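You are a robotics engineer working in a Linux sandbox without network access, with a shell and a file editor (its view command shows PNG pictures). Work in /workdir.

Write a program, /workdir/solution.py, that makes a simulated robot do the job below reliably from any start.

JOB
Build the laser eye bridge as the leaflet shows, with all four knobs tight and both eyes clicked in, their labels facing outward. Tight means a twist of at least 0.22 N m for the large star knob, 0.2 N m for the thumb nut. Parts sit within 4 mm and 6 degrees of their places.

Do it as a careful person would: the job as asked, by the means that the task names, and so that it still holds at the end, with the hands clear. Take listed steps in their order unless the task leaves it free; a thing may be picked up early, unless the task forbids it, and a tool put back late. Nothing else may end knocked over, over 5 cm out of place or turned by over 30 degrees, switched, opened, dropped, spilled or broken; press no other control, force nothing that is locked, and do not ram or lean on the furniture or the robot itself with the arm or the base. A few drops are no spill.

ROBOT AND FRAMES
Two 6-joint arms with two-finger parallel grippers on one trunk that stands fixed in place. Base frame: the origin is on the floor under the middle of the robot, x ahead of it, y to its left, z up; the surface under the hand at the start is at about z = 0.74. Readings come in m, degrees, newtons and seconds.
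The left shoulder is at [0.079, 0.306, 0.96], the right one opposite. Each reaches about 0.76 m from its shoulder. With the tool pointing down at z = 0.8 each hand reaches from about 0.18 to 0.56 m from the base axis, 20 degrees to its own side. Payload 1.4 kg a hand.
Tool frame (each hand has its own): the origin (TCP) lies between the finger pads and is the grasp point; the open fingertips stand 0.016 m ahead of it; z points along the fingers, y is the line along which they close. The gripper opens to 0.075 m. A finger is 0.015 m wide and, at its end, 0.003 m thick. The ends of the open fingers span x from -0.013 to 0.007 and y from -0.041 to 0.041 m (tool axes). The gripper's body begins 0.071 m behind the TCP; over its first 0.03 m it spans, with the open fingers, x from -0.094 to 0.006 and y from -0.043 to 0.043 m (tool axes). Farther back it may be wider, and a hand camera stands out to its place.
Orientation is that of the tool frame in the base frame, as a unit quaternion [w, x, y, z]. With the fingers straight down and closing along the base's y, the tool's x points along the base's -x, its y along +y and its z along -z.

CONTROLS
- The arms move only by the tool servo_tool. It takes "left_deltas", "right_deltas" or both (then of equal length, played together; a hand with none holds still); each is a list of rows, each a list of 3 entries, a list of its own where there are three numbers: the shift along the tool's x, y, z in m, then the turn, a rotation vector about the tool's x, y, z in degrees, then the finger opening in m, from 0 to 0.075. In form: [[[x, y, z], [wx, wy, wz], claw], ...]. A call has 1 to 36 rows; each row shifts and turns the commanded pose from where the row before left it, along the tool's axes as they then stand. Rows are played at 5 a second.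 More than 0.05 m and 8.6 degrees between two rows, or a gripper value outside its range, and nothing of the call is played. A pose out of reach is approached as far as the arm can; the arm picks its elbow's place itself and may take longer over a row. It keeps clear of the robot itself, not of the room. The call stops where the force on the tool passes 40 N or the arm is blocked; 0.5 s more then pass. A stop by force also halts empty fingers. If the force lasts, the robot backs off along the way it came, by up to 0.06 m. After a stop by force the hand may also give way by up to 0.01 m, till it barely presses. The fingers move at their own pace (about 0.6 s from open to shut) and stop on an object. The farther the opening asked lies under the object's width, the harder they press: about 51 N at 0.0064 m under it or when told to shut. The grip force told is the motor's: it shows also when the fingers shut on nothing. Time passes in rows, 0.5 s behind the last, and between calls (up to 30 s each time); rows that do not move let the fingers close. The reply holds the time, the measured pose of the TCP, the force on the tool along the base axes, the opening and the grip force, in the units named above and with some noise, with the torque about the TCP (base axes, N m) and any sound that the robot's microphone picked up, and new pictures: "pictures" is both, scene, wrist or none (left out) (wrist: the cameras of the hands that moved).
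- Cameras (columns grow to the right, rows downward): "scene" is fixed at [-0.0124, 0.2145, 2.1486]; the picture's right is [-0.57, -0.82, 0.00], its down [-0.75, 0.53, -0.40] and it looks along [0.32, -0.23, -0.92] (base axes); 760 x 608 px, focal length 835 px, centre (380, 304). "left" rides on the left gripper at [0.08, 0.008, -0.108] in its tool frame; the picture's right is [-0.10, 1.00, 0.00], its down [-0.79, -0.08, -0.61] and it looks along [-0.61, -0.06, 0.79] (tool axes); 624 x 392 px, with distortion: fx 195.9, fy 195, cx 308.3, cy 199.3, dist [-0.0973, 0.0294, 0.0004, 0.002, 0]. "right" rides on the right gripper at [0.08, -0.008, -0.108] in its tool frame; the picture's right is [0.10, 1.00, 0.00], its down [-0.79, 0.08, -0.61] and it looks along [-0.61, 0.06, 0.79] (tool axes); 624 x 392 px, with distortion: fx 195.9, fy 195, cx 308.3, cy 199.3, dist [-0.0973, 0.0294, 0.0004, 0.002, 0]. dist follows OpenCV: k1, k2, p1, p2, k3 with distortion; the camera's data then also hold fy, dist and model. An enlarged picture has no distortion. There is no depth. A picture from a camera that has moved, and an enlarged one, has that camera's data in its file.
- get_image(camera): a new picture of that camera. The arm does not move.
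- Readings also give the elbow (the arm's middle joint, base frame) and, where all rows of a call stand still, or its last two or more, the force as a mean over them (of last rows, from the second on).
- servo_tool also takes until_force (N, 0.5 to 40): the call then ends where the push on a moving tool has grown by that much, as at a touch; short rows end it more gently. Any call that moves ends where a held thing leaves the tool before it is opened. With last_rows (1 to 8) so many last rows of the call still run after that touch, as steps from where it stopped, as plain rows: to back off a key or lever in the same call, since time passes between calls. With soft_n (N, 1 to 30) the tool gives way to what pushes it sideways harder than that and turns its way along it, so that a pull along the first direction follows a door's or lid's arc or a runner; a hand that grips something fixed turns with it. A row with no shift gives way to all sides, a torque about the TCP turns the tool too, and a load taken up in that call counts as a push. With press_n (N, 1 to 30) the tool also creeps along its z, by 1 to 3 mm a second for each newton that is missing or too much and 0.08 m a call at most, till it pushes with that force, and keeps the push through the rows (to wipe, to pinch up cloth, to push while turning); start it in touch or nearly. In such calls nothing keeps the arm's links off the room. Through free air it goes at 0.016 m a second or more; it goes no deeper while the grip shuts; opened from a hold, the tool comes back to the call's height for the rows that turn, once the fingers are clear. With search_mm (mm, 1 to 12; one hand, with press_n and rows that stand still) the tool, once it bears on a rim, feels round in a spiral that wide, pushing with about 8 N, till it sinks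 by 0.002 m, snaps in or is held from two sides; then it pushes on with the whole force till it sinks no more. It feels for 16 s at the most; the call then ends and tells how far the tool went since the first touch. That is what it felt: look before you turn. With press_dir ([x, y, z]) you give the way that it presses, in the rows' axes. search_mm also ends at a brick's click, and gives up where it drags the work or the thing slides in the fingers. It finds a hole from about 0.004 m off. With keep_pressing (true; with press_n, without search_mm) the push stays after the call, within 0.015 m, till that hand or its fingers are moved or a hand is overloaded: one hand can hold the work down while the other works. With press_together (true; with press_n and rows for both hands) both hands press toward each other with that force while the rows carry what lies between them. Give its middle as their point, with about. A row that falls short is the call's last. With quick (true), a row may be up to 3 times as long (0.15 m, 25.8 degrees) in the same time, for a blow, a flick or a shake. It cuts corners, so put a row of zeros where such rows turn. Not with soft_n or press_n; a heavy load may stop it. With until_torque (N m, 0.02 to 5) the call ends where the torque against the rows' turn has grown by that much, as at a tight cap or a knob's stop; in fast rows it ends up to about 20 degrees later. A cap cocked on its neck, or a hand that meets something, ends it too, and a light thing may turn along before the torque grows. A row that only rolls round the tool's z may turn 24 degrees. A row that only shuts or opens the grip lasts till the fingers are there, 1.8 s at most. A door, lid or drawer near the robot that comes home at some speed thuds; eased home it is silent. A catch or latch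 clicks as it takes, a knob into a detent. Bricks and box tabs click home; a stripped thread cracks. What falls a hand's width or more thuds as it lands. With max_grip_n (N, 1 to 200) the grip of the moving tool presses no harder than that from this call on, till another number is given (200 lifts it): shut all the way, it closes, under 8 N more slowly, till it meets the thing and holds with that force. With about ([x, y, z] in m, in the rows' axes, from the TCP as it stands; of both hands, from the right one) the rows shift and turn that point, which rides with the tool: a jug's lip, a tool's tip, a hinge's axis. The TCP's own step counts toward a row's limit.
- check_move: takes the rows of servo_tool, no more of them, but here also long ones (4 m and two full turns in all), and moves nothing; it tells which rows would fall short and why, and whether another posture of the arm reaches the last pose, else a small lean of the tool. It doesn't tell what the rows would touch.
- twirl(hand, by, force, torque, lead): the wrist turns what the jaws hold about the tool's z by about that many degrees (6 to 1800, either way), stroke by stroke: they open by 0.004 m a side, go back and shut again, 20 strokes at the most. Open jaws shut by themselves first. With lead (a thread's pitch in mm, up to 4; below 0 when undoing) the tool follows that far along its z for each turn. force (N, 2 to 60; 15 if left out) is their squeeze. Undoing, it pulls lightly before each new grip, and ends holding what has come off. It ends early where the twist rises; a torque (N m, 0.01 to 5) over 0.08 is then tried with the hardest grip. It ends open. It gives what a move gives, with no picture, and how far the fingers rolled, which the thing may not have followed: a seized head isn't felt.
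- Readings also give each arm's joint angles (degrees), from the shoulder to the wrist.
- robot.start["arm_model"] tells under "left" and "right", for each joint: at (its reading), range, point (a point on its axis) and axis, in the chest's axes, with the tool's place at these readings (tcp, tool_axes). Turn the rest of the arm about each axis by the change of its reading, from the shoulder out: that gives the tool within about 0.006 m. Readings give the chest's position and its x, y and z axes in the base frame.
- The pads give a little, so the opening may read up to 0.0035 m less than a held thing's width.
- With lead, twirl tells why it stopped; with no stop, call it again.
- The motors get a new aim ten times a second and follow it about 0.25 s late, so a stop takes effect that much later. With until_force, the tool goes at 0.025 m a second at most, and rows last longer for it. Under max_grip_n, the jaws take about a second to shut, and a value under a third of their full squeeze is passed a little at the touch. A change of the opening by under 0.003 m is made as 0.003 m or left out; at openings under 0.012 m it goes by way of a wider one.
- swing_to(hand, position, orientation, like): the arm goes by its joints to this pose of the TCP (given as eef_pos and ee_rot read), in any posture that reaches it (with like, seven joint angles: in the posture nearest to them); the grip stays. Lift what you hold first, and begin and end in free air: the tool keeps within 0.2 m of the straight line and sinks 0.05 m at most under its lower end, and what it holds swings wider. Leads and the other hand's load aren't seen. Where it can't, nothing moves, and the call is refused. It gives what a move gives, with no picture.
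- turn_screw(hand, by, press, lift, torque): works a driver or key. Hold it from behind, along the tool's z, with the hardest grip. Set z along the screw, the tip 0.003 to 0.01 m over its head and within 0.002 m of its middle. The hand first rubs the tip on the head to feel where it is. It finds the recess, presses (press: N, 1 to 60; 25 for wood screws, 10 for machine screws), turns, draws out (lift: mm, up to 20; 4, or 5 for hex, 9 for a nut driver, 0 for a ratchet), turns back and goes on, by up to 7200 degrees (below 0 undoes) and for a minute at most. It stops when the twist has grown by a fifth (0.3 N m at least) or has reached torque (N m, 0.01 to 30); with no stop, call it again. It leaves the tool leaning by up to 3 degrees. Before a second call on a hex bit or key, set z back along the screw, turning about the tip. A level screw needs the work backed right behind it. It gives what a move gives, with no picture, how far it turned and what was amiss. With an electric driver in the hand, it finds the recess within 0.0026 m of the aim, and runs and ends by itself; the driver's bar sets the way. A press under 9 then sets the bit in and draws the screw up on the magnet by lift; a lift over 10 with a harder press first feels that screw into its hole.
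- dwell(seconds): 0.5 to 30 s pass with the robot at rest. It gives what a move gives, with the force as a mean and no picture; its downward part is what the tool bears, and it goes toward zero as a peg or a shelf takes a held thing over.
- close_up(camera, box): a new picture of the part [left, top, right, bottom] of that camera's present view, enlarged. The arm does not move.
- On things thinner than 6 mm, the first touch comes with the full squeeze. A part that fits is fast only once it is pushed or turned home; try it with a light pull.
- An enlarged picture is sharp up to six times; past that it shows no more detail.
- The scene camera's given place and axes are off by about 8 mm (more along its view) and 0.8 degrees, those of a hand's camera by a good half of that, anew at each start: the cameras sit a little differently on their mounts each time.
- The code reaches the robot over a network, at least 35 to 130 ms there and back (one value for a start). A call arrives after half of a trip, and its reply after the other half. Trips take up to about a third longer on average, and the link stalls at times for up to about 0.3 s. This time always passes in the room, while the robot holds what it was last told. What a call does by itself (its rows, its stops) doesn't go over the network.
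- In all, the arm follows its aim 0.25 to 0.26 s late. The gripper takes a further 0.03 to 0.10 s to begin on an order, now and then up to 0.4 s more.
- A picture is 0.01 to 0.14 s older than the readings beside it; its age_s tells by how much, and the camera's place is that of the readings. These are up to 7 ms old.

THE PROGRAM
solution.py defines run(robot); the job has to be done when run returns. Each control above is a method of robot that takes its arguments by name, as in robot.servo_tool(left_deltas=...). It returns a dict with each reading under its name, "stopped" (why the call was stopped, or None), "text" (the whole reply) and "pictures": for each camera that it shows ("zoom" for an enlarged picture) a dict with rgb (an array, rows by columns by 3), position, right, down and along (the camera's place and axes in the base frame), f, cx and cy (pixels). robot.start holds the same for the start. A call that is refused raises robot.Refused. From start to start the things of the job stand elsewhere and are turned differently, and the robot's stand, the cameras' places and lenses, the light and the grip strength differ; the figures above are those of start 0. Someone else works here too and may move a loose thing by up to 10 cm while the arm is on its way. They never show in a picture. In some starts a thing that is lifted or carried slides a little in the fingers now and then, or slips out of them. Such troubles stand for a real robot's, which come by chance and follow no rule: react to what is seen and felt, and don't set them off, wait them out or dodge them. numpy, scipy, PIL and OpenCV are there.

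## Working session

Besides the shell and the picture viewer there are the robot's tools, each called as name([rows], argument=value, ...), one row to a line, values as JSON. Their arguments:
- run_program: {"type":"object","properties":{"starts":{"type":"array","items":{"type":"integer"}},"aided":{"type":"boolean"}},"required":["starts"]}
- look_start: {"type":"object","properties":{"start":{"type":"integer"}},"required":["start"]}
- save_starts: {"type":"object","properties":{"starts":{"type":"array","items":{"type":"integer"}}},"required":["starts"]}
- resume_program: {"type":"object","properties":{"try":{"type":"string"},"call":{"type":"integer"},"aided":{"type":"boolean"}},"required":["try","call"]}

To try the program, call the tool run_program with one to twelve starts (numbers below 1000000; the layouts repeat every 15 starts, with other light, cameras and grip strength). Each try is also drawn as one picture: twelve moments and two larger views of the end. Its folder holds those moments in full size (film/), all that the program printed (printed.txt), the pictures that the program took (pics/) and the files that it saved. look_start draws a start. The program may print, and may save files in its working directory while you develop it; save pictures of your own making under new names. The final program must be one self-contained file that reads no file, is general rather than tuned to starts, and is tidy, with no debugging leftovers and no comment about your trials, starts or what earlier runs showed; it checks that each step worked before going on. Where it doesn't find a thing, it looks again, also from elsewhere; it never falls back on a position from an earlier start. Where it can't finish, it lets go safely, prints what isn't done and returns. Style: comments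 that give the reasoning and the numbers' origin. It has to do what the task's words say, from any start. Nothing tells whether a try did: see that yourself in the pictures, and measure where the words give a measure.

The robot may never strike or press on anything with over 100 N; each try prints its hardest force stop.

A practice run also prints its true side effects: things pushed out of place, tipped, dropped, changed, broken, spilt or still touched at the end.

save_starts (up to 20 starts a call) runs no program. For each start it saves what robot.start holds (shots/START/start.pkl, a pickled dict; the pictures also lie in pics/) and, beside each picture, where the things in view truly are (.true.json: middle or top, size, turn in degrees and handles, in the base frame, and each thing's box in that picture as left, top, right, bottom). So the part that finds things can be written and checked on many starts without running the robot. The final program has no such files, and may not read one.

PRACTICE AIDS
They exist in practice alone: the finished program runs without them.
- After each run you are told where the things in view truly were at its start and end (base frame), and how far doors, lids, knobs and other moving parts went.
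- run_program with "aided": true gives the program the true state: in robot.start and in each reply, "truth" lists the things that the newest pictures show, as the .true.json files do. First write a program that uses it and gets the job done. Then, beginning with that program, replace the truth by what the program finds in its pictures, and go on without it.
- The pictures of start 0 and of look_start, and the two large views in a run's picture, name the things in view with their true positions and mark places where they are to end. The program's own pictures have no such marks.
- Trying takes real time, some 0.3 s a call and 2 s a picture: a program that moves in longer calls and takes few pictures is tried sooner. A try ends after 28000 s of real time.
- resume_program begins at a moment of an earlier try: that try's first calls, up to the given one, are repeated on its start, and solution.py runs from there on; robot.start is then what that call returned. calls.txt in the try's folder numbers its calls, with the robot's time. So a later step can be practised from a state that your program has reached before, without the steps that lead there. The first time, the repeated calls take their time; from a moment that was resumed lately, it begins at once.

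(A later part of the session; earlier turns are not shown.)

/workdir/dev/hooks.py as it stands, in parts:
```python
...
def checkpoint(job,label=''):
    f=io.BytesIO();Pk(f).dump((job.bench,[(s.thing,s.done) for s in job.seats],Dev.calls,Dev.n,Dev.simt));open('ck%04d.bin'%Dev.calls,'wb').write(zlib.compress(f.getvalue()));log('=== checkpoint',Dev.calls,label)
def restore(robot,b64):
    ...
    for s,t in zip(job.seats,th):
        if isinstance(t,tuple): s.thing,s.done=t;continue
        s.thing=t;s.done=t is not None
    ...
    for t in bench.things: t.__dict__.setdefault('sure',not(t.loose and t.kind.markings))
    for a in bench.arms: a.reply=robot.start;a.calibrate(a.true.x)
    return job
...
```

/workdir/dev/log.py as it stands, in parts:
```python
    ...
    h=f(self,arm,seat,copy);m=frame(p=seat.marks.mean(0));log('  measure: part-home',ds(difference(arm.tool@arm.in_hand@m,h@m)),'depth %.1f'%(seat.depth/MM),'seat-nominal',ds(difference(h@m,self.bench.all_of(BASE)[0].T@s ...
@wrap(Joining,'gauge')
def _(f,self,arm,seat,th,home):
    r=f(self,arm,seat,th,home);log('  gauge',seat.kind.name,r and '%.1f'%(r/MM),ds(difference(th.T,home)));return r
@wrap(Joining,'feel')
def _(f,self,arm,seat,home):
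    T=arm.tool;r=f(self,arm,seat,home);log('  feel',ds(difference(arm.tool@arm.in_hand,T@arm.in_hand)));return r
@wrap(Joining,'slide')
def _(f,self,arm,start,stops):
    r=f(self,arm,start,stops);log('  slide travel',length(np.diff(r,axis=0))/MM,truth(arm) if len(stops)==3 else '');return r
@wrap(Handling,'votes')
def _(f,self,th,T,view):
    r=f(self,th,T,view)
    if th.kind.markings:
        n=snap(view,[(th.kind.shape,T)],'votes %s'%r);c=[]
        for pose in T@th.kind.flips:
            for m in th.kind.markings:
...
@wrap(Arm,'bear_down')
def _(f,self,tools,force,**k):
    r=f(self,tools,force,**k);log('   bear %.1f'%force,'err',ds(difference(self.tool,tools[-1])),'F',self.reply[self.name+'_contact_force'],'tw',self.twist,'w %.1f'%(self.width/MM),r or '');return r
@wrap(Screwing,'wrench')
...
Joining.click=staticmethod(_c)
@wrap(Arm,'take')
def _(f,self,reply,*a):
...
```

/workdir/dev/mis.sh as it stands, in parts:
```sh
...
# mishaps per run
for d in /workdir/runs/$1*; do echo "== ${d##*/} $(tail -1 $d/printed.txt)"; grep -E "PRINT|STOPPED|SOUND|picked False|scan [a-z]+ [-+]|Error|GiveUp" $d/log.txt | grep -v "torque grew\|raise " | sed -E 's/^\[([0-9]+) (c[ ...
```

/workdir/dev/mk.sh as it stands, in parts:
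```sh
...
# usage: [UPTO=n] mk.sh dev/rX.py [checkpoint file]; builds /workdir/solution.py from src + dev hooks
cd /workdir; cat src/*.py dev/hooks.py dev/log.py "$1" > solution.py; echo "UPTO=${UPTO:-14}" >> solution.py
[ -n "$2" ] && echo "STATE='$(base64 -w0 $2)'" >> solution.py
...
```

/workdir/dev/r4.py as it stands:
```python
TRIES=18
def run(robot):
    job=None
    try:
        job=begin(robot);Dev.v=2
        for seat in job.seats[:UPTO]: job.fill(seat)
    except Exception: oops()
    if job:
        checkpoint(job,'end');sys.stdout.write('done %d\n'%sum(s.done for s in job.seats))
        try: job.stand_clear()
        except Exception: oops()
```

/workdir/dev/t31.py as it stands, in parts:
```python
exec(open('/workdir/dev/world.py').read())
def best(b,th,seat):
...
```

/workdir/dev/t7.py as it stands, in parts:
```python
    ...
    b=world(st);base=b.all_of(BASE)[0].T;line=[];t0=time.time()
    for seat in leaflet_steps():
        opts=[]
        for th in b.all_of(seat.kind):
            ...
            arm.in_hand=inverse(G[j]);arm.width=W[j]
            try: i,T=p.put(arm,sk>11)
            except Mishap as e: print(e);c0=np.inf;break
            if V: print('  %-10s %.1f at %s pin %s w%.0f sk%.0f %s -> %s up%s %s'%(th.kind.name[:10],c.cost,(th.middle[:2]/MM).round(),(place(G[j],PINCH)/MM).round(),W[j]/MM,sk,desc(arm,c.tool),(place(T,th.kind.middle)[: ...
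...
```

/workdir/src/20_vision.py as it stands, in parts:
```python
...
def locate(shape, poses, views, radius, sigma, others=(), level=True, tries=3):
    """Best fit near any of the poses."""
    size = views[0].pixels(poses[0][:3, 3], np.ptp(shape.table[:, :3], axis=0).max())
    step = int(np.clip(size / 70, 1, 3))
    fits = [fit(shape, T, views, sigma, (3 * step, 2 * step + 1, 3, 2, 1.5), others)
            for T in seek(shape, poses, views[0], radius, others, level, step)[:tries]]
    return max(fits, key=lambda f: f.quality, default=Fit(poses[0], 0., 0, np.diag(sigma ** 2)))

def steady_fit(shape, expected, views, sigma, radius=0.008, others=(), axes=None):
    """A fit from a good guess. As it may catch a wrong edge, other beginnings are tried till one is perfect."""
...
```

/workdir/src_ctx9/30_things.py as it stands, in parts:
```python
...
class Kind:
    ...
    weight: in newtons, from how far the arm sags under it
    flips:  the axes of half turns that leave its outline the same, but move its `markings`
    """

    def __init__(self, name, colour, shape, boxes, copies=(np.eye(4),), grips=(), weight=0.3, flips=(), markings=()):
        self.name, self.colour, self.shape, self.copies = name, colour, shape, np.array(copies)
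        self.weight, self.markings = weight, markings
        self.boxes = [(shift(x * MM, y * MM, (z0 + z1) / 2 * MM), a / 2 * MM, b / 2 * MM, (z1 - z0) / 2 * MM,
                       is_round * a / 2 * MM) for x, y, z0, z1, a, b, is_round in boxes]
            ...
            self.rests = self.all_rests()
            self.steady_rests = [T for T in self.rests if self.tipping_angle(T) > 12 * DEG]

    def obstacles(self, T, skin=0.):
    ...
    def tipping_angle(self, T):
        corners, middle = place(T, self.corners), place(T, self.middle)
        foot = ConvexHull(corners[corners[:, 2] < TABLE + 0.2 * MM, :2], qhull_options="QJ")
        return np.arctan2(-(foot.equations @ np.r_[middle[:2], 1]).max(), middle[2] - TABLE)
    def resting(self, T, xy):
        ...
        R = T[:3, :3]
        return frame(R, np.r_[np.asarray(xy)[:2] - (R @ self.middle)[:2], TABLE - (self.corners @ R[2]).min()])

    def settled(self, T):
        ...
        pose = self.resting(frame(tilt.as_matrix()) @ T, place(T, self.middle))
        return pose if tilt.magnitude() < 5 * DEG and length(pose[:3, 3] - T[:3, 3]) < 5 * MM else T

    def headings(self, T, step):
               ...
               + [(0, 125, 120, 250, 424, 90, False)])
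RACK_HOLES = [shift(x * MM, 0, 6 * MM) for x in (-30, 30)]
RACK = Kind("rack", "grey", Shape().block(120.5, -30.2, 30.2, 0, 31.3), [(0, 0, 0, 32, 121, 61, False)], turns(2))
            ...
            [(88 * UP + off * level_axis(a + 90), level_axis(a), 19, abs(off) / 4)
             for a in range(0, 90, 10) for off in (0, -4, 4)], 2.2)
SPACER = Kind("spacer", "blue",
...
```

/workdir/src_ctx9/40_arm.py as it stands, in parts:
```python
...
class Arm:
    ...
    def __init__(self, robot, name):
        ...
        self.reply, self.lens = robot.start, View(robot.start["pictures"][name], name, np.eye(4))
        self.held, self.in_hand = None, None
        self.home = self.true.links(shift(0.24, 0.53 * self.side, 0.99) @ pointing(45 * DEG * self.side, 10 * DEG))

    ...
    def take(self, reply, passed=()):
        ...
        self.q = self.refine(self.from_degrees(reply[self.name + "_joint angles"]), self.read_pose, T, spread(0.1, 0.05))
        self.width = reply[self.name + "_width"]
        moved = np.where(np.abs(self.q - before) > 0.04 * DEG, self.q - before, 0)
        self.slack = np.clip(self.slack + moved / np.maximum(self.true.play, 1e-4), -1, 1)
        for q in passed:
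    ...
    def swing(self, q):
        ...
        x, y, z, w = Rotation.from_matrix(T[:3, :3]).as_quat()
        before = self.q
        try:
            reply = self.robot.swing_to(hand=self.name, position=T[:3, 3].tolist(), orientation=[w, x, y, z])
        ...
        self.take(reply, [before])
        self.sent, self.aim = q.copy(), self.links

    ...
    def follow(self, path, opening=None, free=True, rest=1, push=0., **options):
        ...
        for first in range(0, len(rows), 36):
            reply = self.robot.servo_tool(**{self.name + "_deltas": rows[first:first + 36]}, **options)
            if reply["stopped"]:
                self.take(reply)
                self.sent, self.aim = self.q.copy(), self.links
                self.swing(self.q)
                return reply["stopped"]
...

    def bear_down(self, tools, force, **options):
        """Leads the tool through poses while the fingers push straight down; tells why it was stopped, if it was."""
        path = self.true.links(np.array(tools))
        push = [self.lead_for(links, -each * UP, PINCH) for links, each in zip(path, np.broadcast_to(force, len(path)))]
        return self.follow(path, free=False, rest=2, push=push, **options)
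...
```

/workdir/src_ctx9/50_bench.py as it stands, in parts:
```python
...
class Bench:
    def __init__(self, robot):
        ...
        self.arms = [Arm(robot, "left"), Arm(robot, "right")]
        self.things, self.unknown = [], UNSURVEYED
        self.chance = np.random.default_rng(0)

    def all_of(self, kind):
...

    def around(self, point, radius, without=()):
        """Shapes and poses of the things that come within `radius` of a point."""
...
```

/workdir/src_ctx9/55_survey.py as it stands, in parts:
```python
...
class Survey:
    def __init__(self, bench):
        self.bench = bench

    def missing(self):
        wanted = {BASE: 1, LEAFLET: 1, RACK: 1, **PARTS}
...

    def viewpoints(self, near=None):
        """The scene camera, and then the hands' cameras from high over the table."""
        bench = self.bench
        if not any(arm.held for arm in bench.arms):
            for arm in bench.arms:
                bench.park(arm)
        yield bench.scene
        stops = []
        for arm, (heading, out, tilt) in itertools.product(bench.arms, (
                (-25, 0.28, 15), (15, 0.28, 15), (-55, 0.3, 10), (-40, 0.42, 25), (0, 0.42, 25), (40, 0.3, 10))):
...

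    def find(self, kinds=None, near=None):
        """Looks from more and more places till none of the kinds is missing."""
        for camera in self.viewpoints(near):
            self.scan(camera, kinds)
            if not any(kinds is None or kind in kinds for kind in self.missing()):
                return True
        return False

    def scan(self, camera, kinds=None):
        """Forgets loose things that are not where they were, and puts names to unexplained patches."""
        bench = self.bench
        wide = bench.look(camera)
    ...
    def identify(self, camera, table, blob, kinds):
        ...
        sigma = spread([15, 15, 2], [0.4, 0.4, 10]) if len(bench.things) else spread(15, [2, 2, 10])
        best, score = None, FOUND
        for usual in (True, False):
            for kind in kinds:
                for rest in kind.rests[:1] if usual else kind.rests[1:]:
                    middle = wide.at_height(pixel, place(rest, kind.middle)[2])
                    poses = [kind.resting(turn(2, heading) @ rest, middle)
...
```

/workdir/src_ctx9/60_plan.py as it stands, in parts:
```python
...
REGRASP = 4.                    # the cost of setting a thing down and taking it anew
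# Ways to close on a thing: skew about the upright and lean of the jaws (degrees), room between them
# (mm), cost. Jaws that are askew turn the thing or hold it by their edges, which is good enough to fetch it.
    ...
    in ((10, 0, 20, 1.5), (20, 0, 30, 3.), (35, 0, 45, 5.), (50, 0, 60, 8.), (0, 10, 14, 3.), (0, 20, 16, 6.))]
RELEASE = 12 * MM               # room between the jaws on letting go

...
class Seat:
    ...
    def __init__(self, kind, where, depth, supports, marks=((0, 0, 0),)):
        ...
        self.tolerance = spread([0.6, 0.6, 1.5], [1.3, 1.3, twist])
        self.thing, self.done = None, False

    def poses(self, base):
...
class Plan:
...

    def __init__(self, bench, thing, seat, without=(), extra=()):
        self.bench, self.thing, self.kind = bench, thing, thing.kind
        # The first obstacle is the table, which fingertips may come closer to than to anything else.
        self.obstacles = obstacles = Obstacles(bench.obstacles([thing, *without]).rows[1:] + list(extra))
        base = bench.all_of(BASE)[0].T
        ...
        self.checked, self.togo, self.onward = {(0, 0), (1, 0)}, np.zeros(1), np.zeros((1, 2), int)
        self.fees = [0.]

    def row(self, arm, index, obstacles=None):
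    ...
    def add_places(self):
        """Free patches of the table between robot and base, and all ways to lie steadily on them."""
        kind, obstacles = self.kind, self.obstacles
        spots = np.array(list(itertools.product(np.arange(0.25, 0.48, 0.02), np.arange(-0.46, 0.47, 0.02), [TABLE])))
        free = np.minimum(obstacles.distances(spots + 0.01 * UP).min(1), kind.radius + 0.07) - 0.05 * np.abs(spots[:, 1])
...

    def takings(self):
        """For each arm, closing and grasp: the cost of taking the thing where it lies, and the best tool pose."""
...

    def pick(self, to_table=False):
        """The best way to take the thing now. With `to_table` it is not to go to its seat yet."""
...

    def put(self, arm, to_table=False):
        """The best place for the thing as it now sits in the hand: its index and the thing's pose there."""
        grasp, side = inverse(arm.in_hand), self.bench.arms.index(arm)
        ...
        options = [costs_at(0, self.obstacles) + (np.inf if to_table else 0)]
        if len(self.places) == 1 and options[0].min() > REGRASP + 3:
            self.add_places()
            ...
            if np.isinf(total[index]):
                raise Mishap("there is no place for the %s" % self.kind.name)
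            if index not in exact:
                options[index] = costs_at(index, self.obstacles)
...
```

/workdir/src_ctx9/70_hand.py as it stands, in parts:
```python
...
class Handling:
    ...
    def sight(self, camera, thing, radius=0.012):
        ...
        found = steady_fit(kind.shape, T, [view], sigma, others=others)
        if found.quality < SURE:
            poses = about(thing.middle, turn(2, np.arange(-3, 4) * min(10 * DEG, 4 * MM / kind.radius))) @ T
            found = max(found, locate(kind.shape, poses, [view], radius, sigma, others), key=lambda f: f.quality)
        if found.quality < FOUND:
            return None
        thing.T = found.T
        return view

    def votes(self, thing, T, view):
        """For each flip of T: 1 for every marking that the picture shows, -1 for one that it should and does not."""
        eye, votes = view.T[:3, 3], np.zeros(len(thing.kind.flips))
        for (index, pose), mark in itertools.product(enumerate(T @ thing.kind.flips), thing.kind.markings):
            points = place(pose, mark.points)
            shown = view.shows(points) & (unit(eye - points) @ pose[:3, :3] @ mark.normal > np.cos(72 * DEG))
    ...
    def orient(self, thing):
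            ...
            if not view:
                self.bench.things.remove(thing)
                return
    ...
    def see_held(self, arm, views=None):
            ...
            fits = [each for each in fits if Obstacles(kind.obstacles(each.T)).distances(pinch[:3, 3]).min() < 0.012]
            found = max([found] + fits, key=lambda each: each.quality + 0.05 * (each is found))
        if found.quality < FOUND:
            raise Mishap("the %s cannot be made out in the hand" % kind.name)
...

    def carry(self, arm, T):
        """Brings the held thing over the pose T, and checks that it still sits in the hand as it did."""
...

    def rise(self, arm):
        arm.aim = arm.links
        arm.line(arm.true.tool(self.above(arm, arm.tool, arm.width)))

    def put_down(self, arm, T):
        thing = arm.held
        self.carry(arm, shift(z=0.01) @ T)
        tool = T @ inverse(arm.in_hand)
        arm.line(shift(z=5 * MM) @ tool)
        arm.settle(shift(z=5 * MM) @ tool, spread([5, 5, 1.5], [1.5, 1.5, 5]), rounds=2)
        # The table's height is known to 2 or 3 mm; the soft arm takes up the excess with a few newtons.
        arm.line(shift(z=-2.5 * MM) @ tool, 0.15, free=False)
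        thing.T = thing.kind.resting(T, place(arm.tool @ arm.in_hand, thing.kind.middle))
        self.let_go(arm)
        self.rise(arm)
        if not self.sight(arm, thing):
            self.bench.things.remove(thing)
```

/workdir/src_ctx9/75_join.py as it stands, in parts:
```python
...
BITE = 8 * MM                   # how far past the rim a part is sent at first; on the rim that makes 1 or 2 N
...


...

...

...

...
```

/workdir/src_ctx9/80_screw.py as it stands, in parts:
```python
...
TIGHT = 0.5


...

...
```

```bash
cd /workdir; cat > /tmp/e.py <<'EOF'
exec(open('/workdir/dev/ed.py').read())
# ---- vision
sub('20','''    """Best fit near any of the poses."""''','''    """Best fit near any of the poses, which are all at one height."""''')
sub('20','''    fits = [fit(shape, T, views, sigma, (3 * step, 2 * step + 1, 3, 2, 1.5), others)
''','''    reach = (3 * step, 2 * step + 1, 3, 2, 1.5)
    fits = [fit(shape, shift(z=poses[0][2, 3] - T[2, 3]) @ T, views, sigma, reach, others, start=T)
''')
# ---- things
sub('30','''    flips:  the axes of half turns that leave its outline the same, but move its `markings`
    """

    def __init__(self, name, colour, shape, boxes, copies=(np.eye(4),), grips=(), weight=0.3, flips=(), markings=()):
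''','''    flips:  the axes of half turns that leave its outline the same, but move its `markings`
    stand:  how high over the table it is when upright
    """

    def __init__(self, name, colour, shape, boxes, copies=(np.eye(4),), grips=(), weight=0.3, flips=(), markings=(),
                 stand=0.):
''')
sub('30','self.weight, self.markings = weight, markings','self.weight, self.markings, self.stand = weight, markings, stand')
sub('30','''            self.steady_rests = [T for T in self.rests if self.tipping_angle(T) > 12 * DEG]
''','''            self.steady_rests = ([T for T in self.rests if self.tipping_angle(T) > 12 * DEG]
                                 or [min(self.rests, key=lambda T: place(T, self.middle)[2])])
''')
sub('30','''        foot = ConvexHull(corners[corners[:, 2] < TABLE + 0.2 * MM, :2], qhull_options="QJ")''','''        foot = ConvexHull(corners[corners[:, 2] < corners[:, 2].min() + 0.2 * MM, :2], qhull_options="QJ")''')
sub('30','''        return frame(R, np.r_[np.asarray(xy)[:2] - (R @ self.middle)[:2], TABLE - (self.corners @ R[2]).min()])
''','''        z = TABLE + self.stand * (R[2, 2] > 0.9) - (self.corners @ R[2]).min()
        return frame(R, np.r_[np.asarray(xy)[:2] - (R @ self.middle)[:2], z])
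''')
sub('30','length(pose[:3, 3] - T[:3, 3]) < 5 * MM else T\n','''length(pose[:3, 3] - T[:3, 3]) < 7 * MM else T

    def nearest(self, T, other):
        """Of the poses that have the same outline as T, the one nearest to another."""
        poses = (T @ self.copies[:, None] @ self.flips).reshape(-1, 4, 4)
        return poses[np.abs(poses - other).sum((1, 2)).argmin()]
''')
sub('30','''RACK_HOLES = [shift(x * MM, 0, 6 * MM) for x in (-30, 30)]''','''RACK_FLOOR = 6 * MM
RACK_HOLES = [shift(x * MM, 0, RACK_FLOOR) for x in (-30, 30)]''')
sub('30','for off in (0, -4, 4)], 2.2)','for off in (0, -4, 4)], 2.2, stand=RACK_FLOOR)')
# ---- arm
sub('40','''        self.held, self.in_hand = None, None
''','''        self.held, self.in_hand, self.heard = None, None, ""
''')
sub('40','''        self.width = reply[self.name + "_width"]
        moved''','''        self.width = reply[self.name + "_width"]
        self.heard += str(reply.get("heard") or "")
        moved''')
between('40','''        before = self.q
        try:''','''        self.sent, self.aim = q.copy(), self.links''','''        self.take(self.robot.swing_to(hand=self.name, position=T[:3, 3].tolist(), orientation=[w, x, y, z]), [self.q])
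''')
sub('40','''    def bear_down(self, tools, force, **options):
        """Leads the tool through poses while the fingers push straight down; tells why it was stopped, if it was."""''','''    def bear_down(self, tools, force, way=-UP, **options):
        """Leads the tool through poses while the fingers push; tells why it was stopped, if it was."""''')
sub('40','self.lead_for(links, -each * UP, PINCH)','self.lead_for(links, each * way, PINCH)')
# ---- bench
sub('50','''        self.things, self.unknown = [], UNSURVEYED
''','''        self.things, self.unknown = [], UNSURVEYED
        self.lost = []                  # things that a close look has not found where they were thought to be
''')
sub('50','''    def around(self''','''    def forget(self, thing):
        self.things.remove(thing)
        self.lost.append(thing)

    def around(self''')
# ---- hand
between('70','''        if found.quality < SURE:''','''    def votes''','''        if found.quality < SURE:
            away = 6 * MM * unit((thing.middle - view.T[:3, 3]) * [1, 1, 0])
            turned = about(thing.middle, turn(2, kind.headings(T, min(10 * DEG, 4 * MM / kind.radius)))) @ T
            poses = (frame(p=np.outer(np.arange(-2, 3), away))[:, None] @ turned).reshape(-1, 4, 4)
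            other = locate(kind.shape, poses, [view], radius, sigma, others, level=False, tries=5)
            found = other if beats(other, found) else found
        if found.quality < FOUND:
            return None
        thing.T = kind.nearest(found.T, T)
        thing.sure &= not kind.markings or length(difference(thing.T, T)[3:]) < 30 * DEG
        return view

''')
sub('20','''def steady_fit(''','''def beats(other, found):
    """Whether a fit from a wide search is clearly better than one near the expected pose."""
    return other.quality > found.quality + 0.05 and other.support > 0.9 * found.support


def steady_fit(''')
sub('70','''            found = max([found] + fits, key=lambda each: each.quality + 0.05 * (each is found))
''','''            found = max([found] + [each for each in fits if beats(each, found)], key=lambda each: each.quality)
''')
between('70','''    def carry(''','''    def pick(''','''    def check_hold(self, arm, views=None, leeway=1.):
        """Measures the held thing anew; if it has moved by more than a few millimetres, the plan is void."""
        before, kind = arm.in_hand, arm.held.kind
        self.see_held(arm, views)
        moved = difference(arm.in_hand @ frame(p=kind.middle), before @ frame(p=kind.middle)) / leeway
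        if length(moved[:3]) > 3 * MM or length(moved[3:]) > 4 * DEG:
            raise Mishap("the %s has slid in the fingers" % kind.name)

    def carry(self, arm, T):
        """Brings the held thing over the pose T."""
        self.bench.go(arm, self.above(arm, T @ inverse(arm.in_hand), arm.width))
        self.check_hold(arm)

''')
sub('70','self.bench.things.remove(thing)','self.bench.forget(thing)',0)
between('70','''    def rise(''','','''    def rise(self, arm):
        """Straight up, or at the end of the arm's reach by the shoulder alone."""
        arm.aim, goal = arm.links, self.above(arm, arm.tool, arm.width)
        if min(room(goal), room(arm.links)) < -2 * DEG:
            arm.nudge(-LIFT * arm.dip(np.eye(4)), np.linspace(0, 1, 7)[1:])
        else:
            arm.line(arm.true.tool(goal))

    def put_down(self, arm, T):
        thing = arm.held
        self.carry(arm, shift(z=0.01) @ T)
        self.land(arm, T)
        if not self.sight(arm, thing):
            self.bench.forget(thing)

    def land(self, arm, T):
        thing, tool = arm.held, T @ inverse(arm.in_hand)
        arm.line(shift(z=5 * MM) @ tool)
        arm.settle(shift(z=5 * MM) @ tool, spread([5, 5, 1.5], [1.5, 1.5, 5]), rounds=2)
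        # The table's height is known to 2 or 3 mm; the soft arm takes up the excess with a few newtons.
        arm.follow(arm.straight(shift(z=-2.5 * MM) @ tool, 0.15), free=False)
        thing.T = thing.kind.resting(T, place(arm.tool @ arm.in_hand, thing.kind.middle))
        self.let_go(arm)
        self.rise(arm)

    def set_aside(self, arm):
        """For a thing that is held too awkwardly for anything else: lays it on a free patch, as flat as will go."""
        thing, obstacles = arm.held, Obstacles(self.bench.obstacles().rows[1:])
        tools = self.bench.postures(arm)[1]
        tools = shift(z=TABLE - (tools[:, 2, :3] @ arm.load.T).min(1) - tools[:, 2, 3]) @ tools
        middles = (tools @ arm.in_hand @ frame(p=thing.kind.middle))[:, :3, 3]
        crowding = np.maximum(thing.kind.radius + 0.04 - obstacles.distances(middles).min(1), 0)
        costs = 200 * (middles[:, 2] + crowding) + 20 * length(middles[:, :2] - [0.33, 0.2 * arm.side])
        best = np.argsort(costs)[:1500]
        costs = costs[best] + strain(arm, tools[best], arm.width + RELEASE, shift(z=np.array([0, LIFT])), obstacles)
        tool = tools[best[costs.argmin()]]
        self.bench.go(arm, self.above(arm, shift(z=0.02) @ tool, arm.width))
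        self.land(arm, tool @ arm.in_hand)
        self.bench.forget(thing)
''')
# ---- join
sub('75','''CLICK = 30.                     # newtons; by the task a push fit takes up to about 25
''','')
sub('75','if found.quality < FOUND - 0.15:','if found.quality < FOUND - 0.2:          # bright metal and threads show their edges poorly')
sub('75','''        self.see_held(arm, views)
        if self.votes''','''        self.check_hold(arm, views, 2)
        if self.votes''')
between('75','''        if seat.kind is EYE:
            self.click''','''    def gauge''','''        return home

''')
between('75','''    def gauge''','''        guesses = shift''','''    def gauge(self, arm, seat):
        """Measures a part that was let go: how high it stands over its seat, or None if it is not upright on it."""
        thing = seat.thing
        views, others = self.views_of(arm, seat, thing.T), self.bench.around(thing.middle, 0.15, [thing])
        try:
            home = self.see_seat(arm, seat, views, thing.T) @ inverse(self.nominal(seat)) @ seat.home
        except Mishap:
            return None
''')
between('75','''    def inspect''','','''    def inspect(self, seat, arm=None):
        """Gauges a part from where the arm stands, and if that shows nothing, from elsewhere."""
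        points = place(seat.home, seat.kind.balls[::len(seat.kind.balls) // 12])
        toward = unit(UP - 2 * X)           # from the side, where heights show best
        for arm in itertools.chain([arm] if arm else [], self.bench.vantages(points, toward, [seat.thing], 2)):
            height = self.gauge(arm, seat)
            if arm.width < OPEN - 3 * MM:
                self.rise(arm)
            if height is not None:
                return height
        return None

    def join(self, arm, seat, T):
        thing = arm.held
        thing.T = self.enter(arm, seat, T)
        seat.thing, seat.home = thing, T
        for each in self.bench.arms:
            each.heard = ""
        try:
            thing.T = self.lower(arm, seat, thing.T)
        finally:                        # a part that has caught would pull the bridge out of its sockets
            self.let_go(arm)
        self.accept(seat, arm)

    def accept(self, seat, arm=None):
        """Checks a part that was left on its seat. If it does not sit there, it counts as loose again."""
        thing, height = seat.thing, self.inspect(seat, arm)
        if height is None or height > seat.proud:
            seat.thing = None
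            raise Mishap("the %s does not sit in its place" % seat.kind.name)
        thing.T = frame(thing.T[:3, :3], seat.home[:3, 3] + height * UP) if seat.screwed else seat.home
        thing.loose, seat.done = False, not seat.screwed and seat.kind is not EYE
''')
sub('60','''        self.thing, self.done = None, False
''','''        # How high it may stand when let go: a knob on its thread's start, an eye on its catch.
        self.proud = self.depth + 2 * MM if self.screwed else self.depth / 2 if kind is EYE else 2.5 * MM
        self.thing, self.home, self.done = None, None, False
''')
# ---- screw
sub('80','# Screwing a knob down','# Fastening: knobs are screwed down, eyes are pressed home')
sub('80','''TIGHT = 0.5

''','''TIGHT = 0.5
CLICK = 34.                     # newtons; by the task a push fit takes up to about 25
FINGERTIP = np.array([0, 0, 15.5]) * MM

''')
between('80','class Screwing','''    def wrench''','''class Fastening(Joining):
''')
sub('80','''        """The best arm, its tool pose at the start of a stroke, and the stroke: a whole number of lobes."""''','''        """The best arm, its tool pose at the start of a stroke, and the stroke: a whole number of lobes.

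        The arms cannot point straight down this far out, so the leaning hand swings round the knob.
        """''')
between('80','''        bench, thing = self.bench, seat.thing
''','''        axis = thing.T[:3, 3]''','''        bench, thing, home = self.bench, seat.thing, seat.home
        (arm, tool, stroke), flats, assumed = self.wrench(thing), thing.kind.widths[0], thing.T
        bench.go(arm, self.above(arm, tool, flats + RELEASE), flats + RELEASE)
        height = self.gauge(arm, seat)
        if height is None:              # hidden from here; the grip will tell whether it is there
            thing.T, height = assumed, assumed[2, 3] - home[2, 3]
''')
sub('80','''            arm.grip(flats - 3 * MM)
''','''            arm.grip(flats - 3 * MM)
            if arm.reply[arm.name + "_finger_force"] < 3:
                arm.grip(flats + RELEASE)
                thing.loose = True
                raise Mishap("the %s is not between the fingers" % thing.kind.name)
''')
sub('80','''        height = self.inspect(seat, thing, home, arm)
        thing.T = frame(thing.T[:3, :3], home[:3, 3] + (height or 0) * UP)
        if not tight or height is None or height > 1.5 * MM:
''','''        seen = self.inspect(seat, arm)
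        height = height if seen is None else seen
        thing.T = frame(thing.T[:3, :3], home[:3, 3] + height * UP)
        if not tight or height > 2 * MM:
''')
open('/workdir/src/80_screw.py','a').write('''
    def press_home(self, seat):
        """Pushes an eye down with the shut fingertips, harder step by step, till it is heard to snap in."""
        bench, thing = self.bench, seat.thing
        if not self.snapped():
            top = place(seat.home, 2 * thing.kind.middle)
            tools = np.array([frame(p=top) @ pointing(heading * DEG, tilt * DEG) @ frame(p=-FINGERTIP)
                              for heading in range(-50, 51, 10) for tilt in range(30, 66, 5)])
            obstacles = Obstacles(bench.obstacles([thing]).rows[1:])
            costs = [strain(arm, tools, 0, shift(z=np.array([-0.004, 0.015])), obstacles, True) for arm in bench.arms]
            side, best = np.unravel_index(np.argmin(costs), np.shape(costs))
            arm, over = bench.arms[side], shift(z=0.012) @ tools[best]
            bench.go(arm, self.above(arm, over, 0), 0)
            arm.line(over)
            if self.gauge(arm, seat) is not None:
                over = frame(p=place(thing.T, 2 * thing.kind.middle) - top) @ over
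            arm.settle(shift(z=-7 * MM) @ over, spread(1, 3), rounds=4)
            arm.line(shift(z=-0.013) @ over, 0.15, free=False)
            # Aimed at the posts' feet, the push does not tip the bridge.
            feet = place(bench.all_of(BASE)[0].T, [seat.local[0, 3], 0, SOCKET_FLOOR * MM])
            arm.aim, tool, way = arm.links, arm.tool, unit(feet - top)
            for force in np.arange(4, CLICK + 1, 3):
                if arm.bear_down([tool], force, way) or self.snapped():
                    break
            arm.bear_down([arm.tool] * 6, np.linspace(force, 0, 6), way)
            arm.line(over, 0.15, free=False)
            height, thing.T = self.inspect(seat, arm), seat.home
            seat.pushes += 1
            # A snap can go unheard; an eye that is all the way down after two full pushes is in.
            if not self.snapped() and not (seat.pushes > 1 and height is not None and height < MM):
                raise Mishap("the %s has not clicked in" % thing.kind.name)
        seat.done = True

    def snapped(self):
        return any(sound in arm.heard for arm in self.bench.arms for sound in ("snap", "click"))


''')
sub('60','self.thing, self.home, self.done = None, None, False','self.thing, self.home, self.pushes, self.done = None, None, 0, False')
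EOF
python /tmp/e.py; sed -n '/^def pointing/,/^$/p;/^class Mishap/,/^$/p;/^class GiveUp/,/^$/p' src/10_geometry.py; tail -c 200 src/57_calibrate.py; cat /tmp/b.txt | tail -4
```

```text
class Mishap(Exception):
    """Something did not go as planned; the step can be tried again."""

class GiveUp(Exception):
    """The job cannot be finished."""

def pointing(azimuth, tilt):
    """Tool with level jaws, its fingers leaning from straight down toward `azimuth`."""
    return turn(2, azimuth) @ turn(1, np.pi - tilt)

NG_REACH)]
        found = max(fits, key=lambda each: each.quality, default=None)
        if found and found.quality > FOUND:
            scene.camera_pose = self.base.T @ inverse(found.T) @ view.T


no leaflet 10 0.4827586206896552
11 yb-50 hanger [ 574. -191.] now 0.6(R t30 J3 84 J5 -5 sk(0, 0)) later 5.9(R t11 J3 53 J5 -8 sk(0, -10))
12 yb100 star knob [559. 234.] now 1.5(L t25 J3 82 J5 -12 sk(0, 0)) later 5.9(L t15 J3 45 J5 15 sk(0, 0))
13 yb0 reflector strip [ 625. -472.] now 4.8(R t50 J3 59 J5 46 sk(10, 0)) later 4.8(R t50 J3 59 J5 46 sk(10, 0))
```

```bash
cd /workdir; cat > /tmp/e.py <<'EOF'
exec(open('/workdir/dev/ed.py').read())
between('60','# Ways to close on a thing','RELEASE = ','''# Ways to close on a thing: cost, room between the jaws (mm), their skew about the upright, lean and
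# swivel (degrees), and how far the hand stays short of its grip (mm). Jaws that are askew turn the
# thing or hold it by their edges; like a short grip, that is only good enough to fetch it nearer.
Closing = namedtuple("Closing", "cost spare skew lean swivel short", defaults=(0, 0, 0, 0))
CLOSINGS = sorted([Closing(0., 18), Closing(0.6, 9), Closing(3., 14, short=4)] + [
    Closing(cost, spare, sign * skew, sign * lean, sign * swivel, short) for sign in (-1, 1)
    for cost, spare, skew, lean, swivel, short in (
        (1.5, 20, 10, 0, 0, 0), (3., 30, 20, 0, 0, 0), (5., 45, 35, 0, 0, 0), (8., 60, 50, 0, 0, 0),
        (3., 14, 0, 10, 0, 0), (6., 16, 0, 20, 0, 0), (3., 14, 0, 0, 1.7, 4), (7., 14, 0, 0, 1.2, 7))])
ROUGH = 2.                      # closings that cost more than this do not take a part to its seat
''')
between('60','''    def takings(''','''    def put(''','''    def takings(self, arm, closing):
        """For each grasp: the cost of taking the thing where it lies, the best tool pose and the opening."""
        kind, thing = self.kind, self.thing
        if (arm, closing) not in self.taken:
            openings = np.minimum(kind.widths + closing.spare * MM, OPEN)
            tools = thing.T @ kind.copies[:, None] @ (kind.grasps @ about(PINCH, turn(1, closing.swivel * DEG)))
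            twist = (closing.skew * UP + closing.lean * np.cross(UP, tools[..., :3, 1])) * DEG
            twist = frame(Rotation.from_rotvec(twist.reshape(-1, 3)).as_matrix()).reshape(tools.shape)
            tools = (shift(z=openings / 2 * np.sin(abs(closing.lean) * DEG))
                     @ about((tools @ frame(p=PINCH))[..., :3, 3], twist) @ tools @ shift(z=-closing.short * MM))
            cost = strain(arm, tools, openings, shift(z=np.array([0, LIFT / 2, LIFT])), self.obstacles)
            live = np.isfinite(cost)
            if (closing.skew or closing.lean) and live.any():
                balls = arm.balls(arm.true.links(tools[live]), np.broadcast_to(openings, live.shape)[live])
                cost[live] += np.where(Obstacles(kind.obstacles(thing.T)).gap(*balls) > 2.5 * MM, 0, np.inf)
            self.taken[arm, closing] = (cost.min(0) + closing.cost + kind.costs,
                                        tools[cost.argmin(0), np.arange(len(openings))], openings)
        return self.taken[arm, closing]

    def ease(self):
        """The least cost of taking the thing at all."""
        least = np.inf
        for closing, arm in itertools.product(CLOSINGS, self.bench.arms):
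            if closing.cost < least:
                least = min(least, self.takings(arm, closing)[0].min())
        return least

    def pick(self, to_table=False):
        """The best way to take the thing now. With `to_table` it is not to go to its seat yet."""
        best = Choice(np.inf, None, None, None)
        for closing, (side, arm) in itertools.product(CLOSINGS, enumerate(self.bench.arms)):
            rough = to_table or closing.cost > ROUGH
            while closing.cost + rough * REGRASP + self.costs[:, 0].min() < best.cost:
                costs, tools, openings = self.takings(arm, closing)
                total = costs + self.costs[side] + self.togo[:, None]
                total[0] += np.inf if rough else 0
                index, grasp = np.unravel_index(total.argmin(), total.shape)
                if total[index, grasp] >= best.cost:
                    break
                if self.confirmed(side, index):
                    best = Choice(total[index, grasp], arm, tools[grasp], openings[grasp])
            if not self.spread_out and closing.cost > ROUGH:
                break
        if self.spread_out or best.cost < REGRASP + 3 or np.isinf(self.ease()):
            return best
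        self.add_places()
        return self.pick(to_table)

''')
sub('60','        self.fees = [0.]\n','        self.fees, self.taken, self.spread_out = [0.], {}, False\n')
sub('60','        kind, obstacles = self.kind, self.obstacles\n','        kind, obstacles, self.spread_out = self.kind, self.obstacles, True\n')
sub('60','if len(self.places) == 1 and options','if not self.spread_out and options')
sub('60','''                raise Mishap("there is no place for the %s" % self.kind.name)
''','''                return None, None
''')
sub('60','''its index and the thing's pose there."""''','''its index and the pose there, if any."""''')
sub('60','def __init__(self, bench, thing, seat, without=(), extra=()):','def __init__(self, bench, thing, seat, extra=()):')
sub('60','bench.obstacles([thing, *without])','bench.obstacles([thing])')
# ---- survey
between('55','''    def viewpoints''','''        stops = []''','''    def viewpoints(self, near=None):
        """The scene camera, a close look round the place `near`, and the hands' cameras from high over the table."""
        bench = self.bench
        for arm in bench.arms:
            bench.park(arm)
        yield bench.scene
        if near is not None:
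            yield from bench.vantages(np.r_[near[:2], TABLE] + MM * circle(120, 0, n=12), UP, count=2)
''')
between('55','''    def find(''','''    def scan(''','''    def find(self, kinds=None, near=None):
        """Looks from more and more places till none of the kinds is missing."""
        cameras = self.viewpoints(near)
        while any(kinds is None or kind in kinds for kind in self.missing()):
            camera = next(cameras, None)
            if camera is None:
                return False
            self.scan(camera, kinds)
        return True

''')
sub('55','''        best, score = None, FOUND
''','''        best, score = None, FOUND
        if camera is bench.scene:           # it is not to repeat what a closer look has shown to be wrong
            kinds = [kind for kind in kinds if not any(thing.kind is kind and length(
                wide.at_height(pixel, thing.middle[2]) - thing.middle) < 0.015 for thing in self.refuted)]
''')
sub('55','''        self.bench = bench

    def missing''','''        self.bench, self.refuted = bench, []

    def catch_up(self):
        """Looks whether someone has moved things, and searches for those that were lost."""
        lost, self.bench.lost = self.bench.lost, []
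        self.refuted += lost
        self.scan(self.bench.scene)
        for thing in lost:
            self.find([thing.kind], thing.middle)

    def missing''')
# ---- job
between('90','TRIES = ','def run(robot)','''TRIES = 40                      # steps, mishaps included, that one seat may take; it needs 2 to 6
PATIENCE = 4                    # mishaps with one grasp, after which the part is taken anew


class Job:
    def __init__(self, robot):
        self.bench = Bench(robot)
        self.survey, self.hands, self.seats = Survey(self.bench), Fastening(self.bench), leaflet_steps()
        self.fumbles = 0

    def get_ready(self):
        bench = self.bench
        for arm in bench.arms:
            arm.swing(arm.home)
            arm.take_stock()
        if not self.survey.find([BASE]):
            raise GiveUp("the base is nowhere to be seen")
        Calibrator(bench).run()
        self.survey.find()
        bench.unknown = [] if bench.all_of(LEAFLET) else UNSURVEYED[1:]

    def holder(self):
        return next((arm for arm in self.bench.arms if arm.held), None)

    def loose(self, kind):
        return [thing for thing in self.bench.all_of(kind) if thing.loose]

    def open_seats(self, kind):
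        return [seat for seat in self.seats if seat.kind is kind and not seat.done]

    def advance(self, seat):
        """Takes one step toward filling a seat; True once that is done."""
        if self.holder():
            self.deliver(self.holder(), self.holder().held.kind is not seat.kind)
        elif not seat.thing:
            self.fetch(seat)
        elif seat.thing.loose:
            self.hands.accept(seat)
        elif seat.screwed:
            self.hands.screw_down(seat)
        else:
            self.hands.press_home(seat)
        return seat.done

    def fetch(self, seat):
        self.survey.catch_up()
        if not self.loose(seat.kind):
            self.survey.refuted = []
            self.survey.find([seat.kind])
        if not self.loose(seat.kind):
            raise GiveUp("the %s is nowhere to be seen" % seat.kind.name)
        options = [(Plan(self.bench, thing, seat).pick(), thing) for thing in self.loose(seat.kind) if thing.sure]
        options = [(choice, thing) for choice, thing in options if np.isfinite(choice.cost)]
        unsure = [thing for thing in self.loose(seat.kind) if not thing.sure]
        if options:
            choice, thing = min(options, key=lambda option: option[0].cost)
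            self.hands.pick(thing, choice)
        elif unsure:
            self.hands.orient(min(unsure, key=lambda thing: thing.middle[0]))
        else:
            raise GiveUp("the %s is out of reach" % seat.kind.name)

    def deliver(self, arm, to_table):
        """Takes the held thing to its seat, or to a place on the way there."""
        seat, index, T = self.open_seats(arm.held.kind)[0], None, None
        if self.fumbles < 2 * PATIENCE:
            to_table = to_table or not arm.held.sure or self.fumbles >= PATIENCE
            index, T = Plan(self.bench, arm.held, seat).put(arm, to_table)
        if index is None:
            self.hands.set_aside(arm)
        elif index:
            self.hands.put_down(arm, T)
        else:
            self.hands.join(arm, seat, T)

    def bring_forward(self):
        """Takes one step in fetching the parts that the bridge would put almost out of reach; True if none is left."""
        if self.holder():
            self.deliver(self.holder(), True)
        self.survey.catch_up()
        base = self.bench.all_of(BASE)[0]
        for thing in self.bench.things:
            x, y, _ = place(inverse(base.T), thing.middle)
            if thing.loose and thing.kind is not POST and y > 0 and abs(x) < 0.25:
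                seat = self.open_seats(thing.kind)[-1]
                bridge = [row for each in self.seats[:self.seats.index(seat)]
                          for row in each.kind.obstacles(base.T @ each.local)]
                plan = Plan(self.bench, thing, seat)
                if Plan(self.bench, thing, seat, bridge).ease() > plan.ease() + REGRASP:
                    choice = plan.pick(to_table=True)
                    if np.isfinite(choice.cost):
                        self.hands.pick(thing, choice)
                        return False
        return True

    def recover(self):
        """After a mishap: notes what has left the hands, and draws them back from whatever they touch."""
        bench = self.bench
        reply = bench.robot.dwell(seconds=1)
        for arm in bench.arms:
            arm.take(reply)
            if arm.held and arm.width < 3 * MM:
                arm.held.T = arm.tool @ arm.in_hand
                bench.forget(arm.held)
                arm.held = None
            if np.abs(arm.sent - arm.q).max() > 4 * DEG:
                arm.swing(arm.q)
            if bench.obstacles().gap(*arm.balls(arm.links, arm.width, arm.load)) < BERTH / 2:
                self.hands.rise(arm)

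    def persist(self, step, tries=TRIES):
        """Repeats a step through mishaps till it tells that it is done. False if it never does."""
        shaken = False
        for _ in range(tries):
            try:
                if shaken:
                    shaken = False
                    self.recover()
                if not self.holder():
                    self.fumbles = 0
                if step():
                    return True
            except (Mishap, self.bench.robot.Refused) as mishap:
                print("Step not done, as %s; trying again." % mishap)
                shaken, self.fumbles = True, self.fumbles + 1
        return False

    def build(self):
        for seat in self.seats:
            if seat is self.seats[1]:           # the last moment at which nothing tall stands on the base
                self.persist(self.bring_forward, 12)
            if not self.persist(lambda: self.advance(seat)):
                raise GiveUp("the %s cannot be put in its place" % seat.kind.name)

    def stand_clear(self):
        """Sets down whatever is still held, and takes both hands away."""
        self.recover()
        if self.holder():
            self.deliver(self.holder(), True)
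        for arm in self.bench.arms:
            self.bench.park(arm)
        return True


''')
between('90','def run(robot)','','''def run(robot):
    job = Job(robot)
    try:
        job.get_ready()
        job.build()
        print("The bridge is built: all four knobs are tight and both eyes are clicked in.")
    except (GiveUp, Mishap, robot.Refused) as reason:
        undone = ", ".join(seat.kind.name for seat in job.seats if not seat.done)
        print("Stopped, as %s. Not in place and fast: %s." % (reason, undone))
    if not job.persist(job.stand_clear, 12):
        print("The hands could not be taken away.")
''')
sub('40','''            reply = self.robot.servo_tool(**{self.name + "_deltas": rows[first:first + 36]}, **options)
''','''            try:
                reply = self.robot.servo_tool(**{self.name + "_deltas": rows[first:first + 36]}, **options)
            except self.robot.Refused as refusal:
                reply = {**self.robot.dwell(seconds=0.5), "stopped": str(refusal)}
''')
# ---- dev
between('dev/log.py',"@wrap(Joining,'gauge')","@wrap(Joining,'feel')",'''@wrap(Joining,'gauge')
def _(f,self,arm,seat):
    r=f(self,arm,seat);log('  gauge',seat.kind.name,r and '%.1f'%(r/MM),ds(difference(seat.thing.T,seat.home)));return r
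@wrap(Handling,'sight')
def _(f,self,cam,th,*a):
    T=th.T;r=f(self,cam,th,*a);d=difference(th.T,T)
    if not r or length(d[:3])>6*MM or length(d[3:])>6*DEG: log('  SIGHT',th.kind.name,bool(r),ds(d),'pic',snap(r,[(th.kind.shape,th.T)],'sight') if r else 0)
    return r
@wrap(Handling,'set_aside')
def _(f,self,arm):
    log('ASIDE',arm.held.kind.name);f(self,arm)
@wrap(Fastening,'press_home')
def _(f,self,seat):
    log('PRESS');f(self,seat)
''')
sub('dev/log.py',"def _(f,self,tools,force,**k):\n    r=f(self,tools,force,**k);log('   bear %.1f'%force,","def _(f,self,tools,force,*a,**k):\n    r=f(self,tools,force,*a,**k);log('   bear %.1f'%np.max(force),")
sub('dev/log.py','Screwing','Fastening')
between('dev/log.py','_click=',"@wrap(Arm,'take')",'')
sub('dev/hooks.py',"[(s.thing,s.done) for s in job.seats]","[(s.thing,s.done,s.home) for s in job.seats]")
sub('dev/hooks.py',"s.thing,s.done=t;continue","s.thing,s.done,s.home=(*t,None)[:3];continue")
sub('dev/hooks.py',"    for a in bench.arms: a.reply=","    bench.__dict__.setdefault('lost',[]);job.fumbles=0\n    for a in bench.arms: a.heard='';a.reply=")
open('/workdir/dev/r4.py','w').write('''def run(robot):
    job=None
    try:
        job=begin(robot);Dev.v=2
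        for seat in job.seats[:UPTO]:
            if seat.done: continue
            if seat is job.seats[1]: job.persist(job.bring_forward,12)
            if not job.persist(lambda:job.advance(seat),24): break
    except Exception: oops()
    if job:
        checkpoint(job,'end');sys.stdout.write('done %d\\n'%sum(s.done for s in job.seats))
        try: job.persist(job.stand_clear,12)
        except Exception: oops()
''')
sub('dev/mis.sh','PRINT|STOPPED|SOUND|','PRINT|STOPPED|EXTRA|SIGHT|ASIDE|')
sub('dev/t7.py','''            try: i,T=p.put(arm,sk>11)
            except Mishap as e: print(e);c0=np.inf;break''','''            i,T=p.put(arm,sk>11)
            if i is None: c0=np.inf;break''')
sub('dev/t7.py','''    for seat in leaflet_steps():
        opts=[]''','''    for n,seat in enumerate(leaflet_steps()):
        if n==1:
            job=Job.__new__(Job);job.bench=b;job.seats=leaflet_steps()
            class H:
                def catch_up(s): pass
                def pick(s,th,c):
                    a=c.arm;a.in_hand=inverse(c.tool)@th.T;a.width=c.opening-.018;i,T=Plan(b,th,job.open_seats(th.kind)[0]).put(a,True);a.width=OPEN
                    line.append('STAGE %s %s>%s'%(th.kind.name,(th.middle[:2]/MM).round(),(T[:2,3]/MM).round()));th.T=T
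            job.survey=job.hands=H()
            while not job.bring_forward(): pass
        opts=[]''')
EOF
python /tmp/e.py; dev/mk.sh dev/r4.py; (timeout 550 python dev/t7.py 1 2 4 > /tmp/a.txt 2>&1 & timeout 550 python dev/t7.py 8 9 12 > /tmp/b.txt 2>&1; wait); cat /tmp/a.txt /tmp/b.txt
```

```text
1 yb 0.00 strip 5[73>90] post 2[83>83] post 1[78>107] spacer 4[107>72] spacer 14[41>116] bar 3[109>82] knob 1[105>83] knob 1[124>83] hanger 6[59>86] hanger 8[86>119 107>102] nut 3[134>76] nut 2[92>85] eye 10[59>110 79>87] eye 15[59>92 116>107 79>87] 74s
2 yb 0.00 strip 4[135>74] STAGE hanger [ 570. -126.]>[ 410. -358.] post 2[83>83] post 1[78>107] spacer 1[99>90] spacer 1[81>98] bar 3[71>97] knob 5[127>69] knob 1[113>83] hanger 3[101>102] hanger 4[109>80] nut 2[86>95] nut 1[102>85] eye 8[77>107 79>87] eye 9[137>121 123>87] 75s
4 yb 0.00 strip 5[87>77] STAGE star knob [567.  81.]>[370. -40.] post 2[83>83] post 1[78>107] spacer 4[116>72] spacer 2[74>82] bar 3[82>89] knob 1[107>83] knob 1[106>83] hanger 3[111>96] hanger 4[95>75] nut 3[128>76] nut 2[111>79] eye 8[108>91 127>87] eye 15[71>111 115>109 79>87] 52s
8 yb 0.10 strip 6[113>70] post 2[81>87] post 1[74>113] spacer 2[70>89] spacer 3[73>83] bar 3[124>85] knob 2[90>82] knob 5[63>90] hanger 3[122>83] hanger 8[78>112 91>118] nut 1[106>81] nut 5[54>120] eye 13[38>89 113>89] eye 15[88>108 115>89 106>97] 100s
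9 yb 0.10 strip 3[76>86] STAGE star knob [566. 144.]>[330. -80.] post 2[81>87] post 1[74>113] spacer 2[84>89] spacer 2[109>82] bar 4[83>85] knob 2[122>81] knob 2[65>84] hanger 6[102>83] hanger 8[81>118 99>118] nut 2[124>81] nut 1[126>84] eye 8[75>97 111>89] eye 8[73>121 116>90] 67s
12 yb 0.10 strip 8[81>126 76>86] STAGE star knob [559. 234.]>[270. -20.] post 2[81>87] post 1[74>113] spacer 2[117>89] spacer 1[108>91] bar 3[80>83] knob 2[80>90] knob 1[122>84] hanger 6[128>83] hanger 8[53>63] nut 2[70>97] nut 2[135>84] eye 8[120>99 81>89] eye 17[49>77 124>99 81>103] 57s
```

```bash
cd /workdir; python -m pyflakes --version 2>&1 | head -1; cat > dev/t32.py <<'EOF'
exec(open('/workdir/dev/world.py').read())
def follow(s,path,opening=None,free=True,rest=1,push=0.,**o):
    s.q=s.aim=s.sent=np.reshape(path,(-1,6))[-1].copy()
def grip(s,o,**k): s.opening=s.width=o
Arm.follow,Arm.grip=follow,grip
Joining.gauge=lambda s,a,seat:0.
for st in (0,8,5):
    b=world(st);base=b.all_of(BASE)[0].T;h=Fastening(b);S=leaflet_steps()
    for k in (POST,HANGER,BAR):
        th=b.all_of(k)[0];c=Plan(b,th,[s for s in S if s.kind is k][0]).pick();a=c.arm;a.q=a.aim=a.true.links(shift(z=.05)@c.tool);a.held=th;a.width=c.opening-.018
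        a.in_hand=about(PINCH,turn(1,25*DEG))@inverse(c.tool)@th.T;t=time.time();r=Plan(b,th,[s for s in S if s.kind is k][0]).put(a,True)
        h.set_aside(a);print(k.name,r[0],r[1] is not None and r[1][2,:3].round(2),'aside',(th.middle/MM).round(),th.T[2,:3].round(2),'%.0fs'%(time.time()-t))
    b.things=[t for t in b.things if not t.loose]
    for s in S:
        s.thing=Thing(s.kind,base@s.local);s.thing.loose=False;s.home=s.thing.T;b.things.append(s.thing)
        if s.kind is EYE:
            P=[];old=Arm.bear_down;Arm.bear_down=lambda a,T,f,w:P.append((a.name,a.links/DEG,np.arccos(-T[0][2,2])/DEG,b.obstacles([s.thing]).gap(*a.balls(a.links,0))/MM,a.lead_for(a.links,25*w,PINCH)/DEG)) or old(a,T,f,w)
            try: h.press_home(s)
            except Mishap as e: print(e,*P[0])
            Arm.bear_down=old
EOF
python dev/t32.py
```

```text
python3.13: No module named pyflakes
post None False aside [333. 415. 750.] [-0.78 -0.62  0.03] 5s
hanger 2 [0. 0. 1.] aside [ 308. -205.  762.] [ 0.01 -0.24  0.97] 3s
cross bar None False aside [ 212. -651.  754.] [ 0.01 -0.61  0.79] 3s
the laser eye has not clicked in right [ 25.16  14.62 114.43   8.56  17.55  18.37] 44.999999999992816 4.671558052301407 [-0.43  7.44  5.62 14.84 -3.06 -0.01]
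the laser eye has not clicked in right [ 35.35  20.05 110.53   2.04  19.2   16.94] 49.99999999999332 4.889502435922623 [-0.68  8.11  5.95 17.77 -2.79 -0.17]
post None False aside [312. 369. 751.] [-0.24 -0.97  0.04] 4s
hanger 301 [ 0.   -0.88  0.47] aside [ 332. -205.  759.] [ 0.08 -0.9   0.43] 2s
cross bar None False aside [343. 506. 752.] [-0.01 -0.98  0.18] 2s
the laser eye has not clicked in left [-35.35  20.08 110.56   1.97 -19.2  -16.94] 49.99999999999335 4.889502435922623 [ 0.68  8.11  5.94 17.77  2.79  0.17]
the laser eye has not clicked in left [-25.16  14.65 114.47   8.49 -17.55 -18.37] 44.999999999992845 4.671558052301407 [ 0.43  7.44  5.62 14.84  3.06  0.01]
post None False aside [298. 221. 755.] [-0.4  -0.91  0.11] 3s
hanger 140 [ 0.   -0.88  0.47] aside [ 272. -159.  759.] [ 0.05 -0.91  0.42] 2s
cross bar None False aside [ 352. -450.  755.] [ 0.02 -0.91  0.4 ] 1s
the laser eye has not clicked in left [-35.35  20.08 110.56   1.97 -19.2  -16.94] 49.99999999999335 4.889502435922623 [ 0.68  8.11  5.94 17.77  2.79  0.17]
the laser eye has not clicked in left [-25.16  14.65 114.47   8.49 -17.55 -18.37] 44.999999999992845 4.671558052301407 [ 0.43  7.44  5.62 14.84  3.06  0.01]
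```

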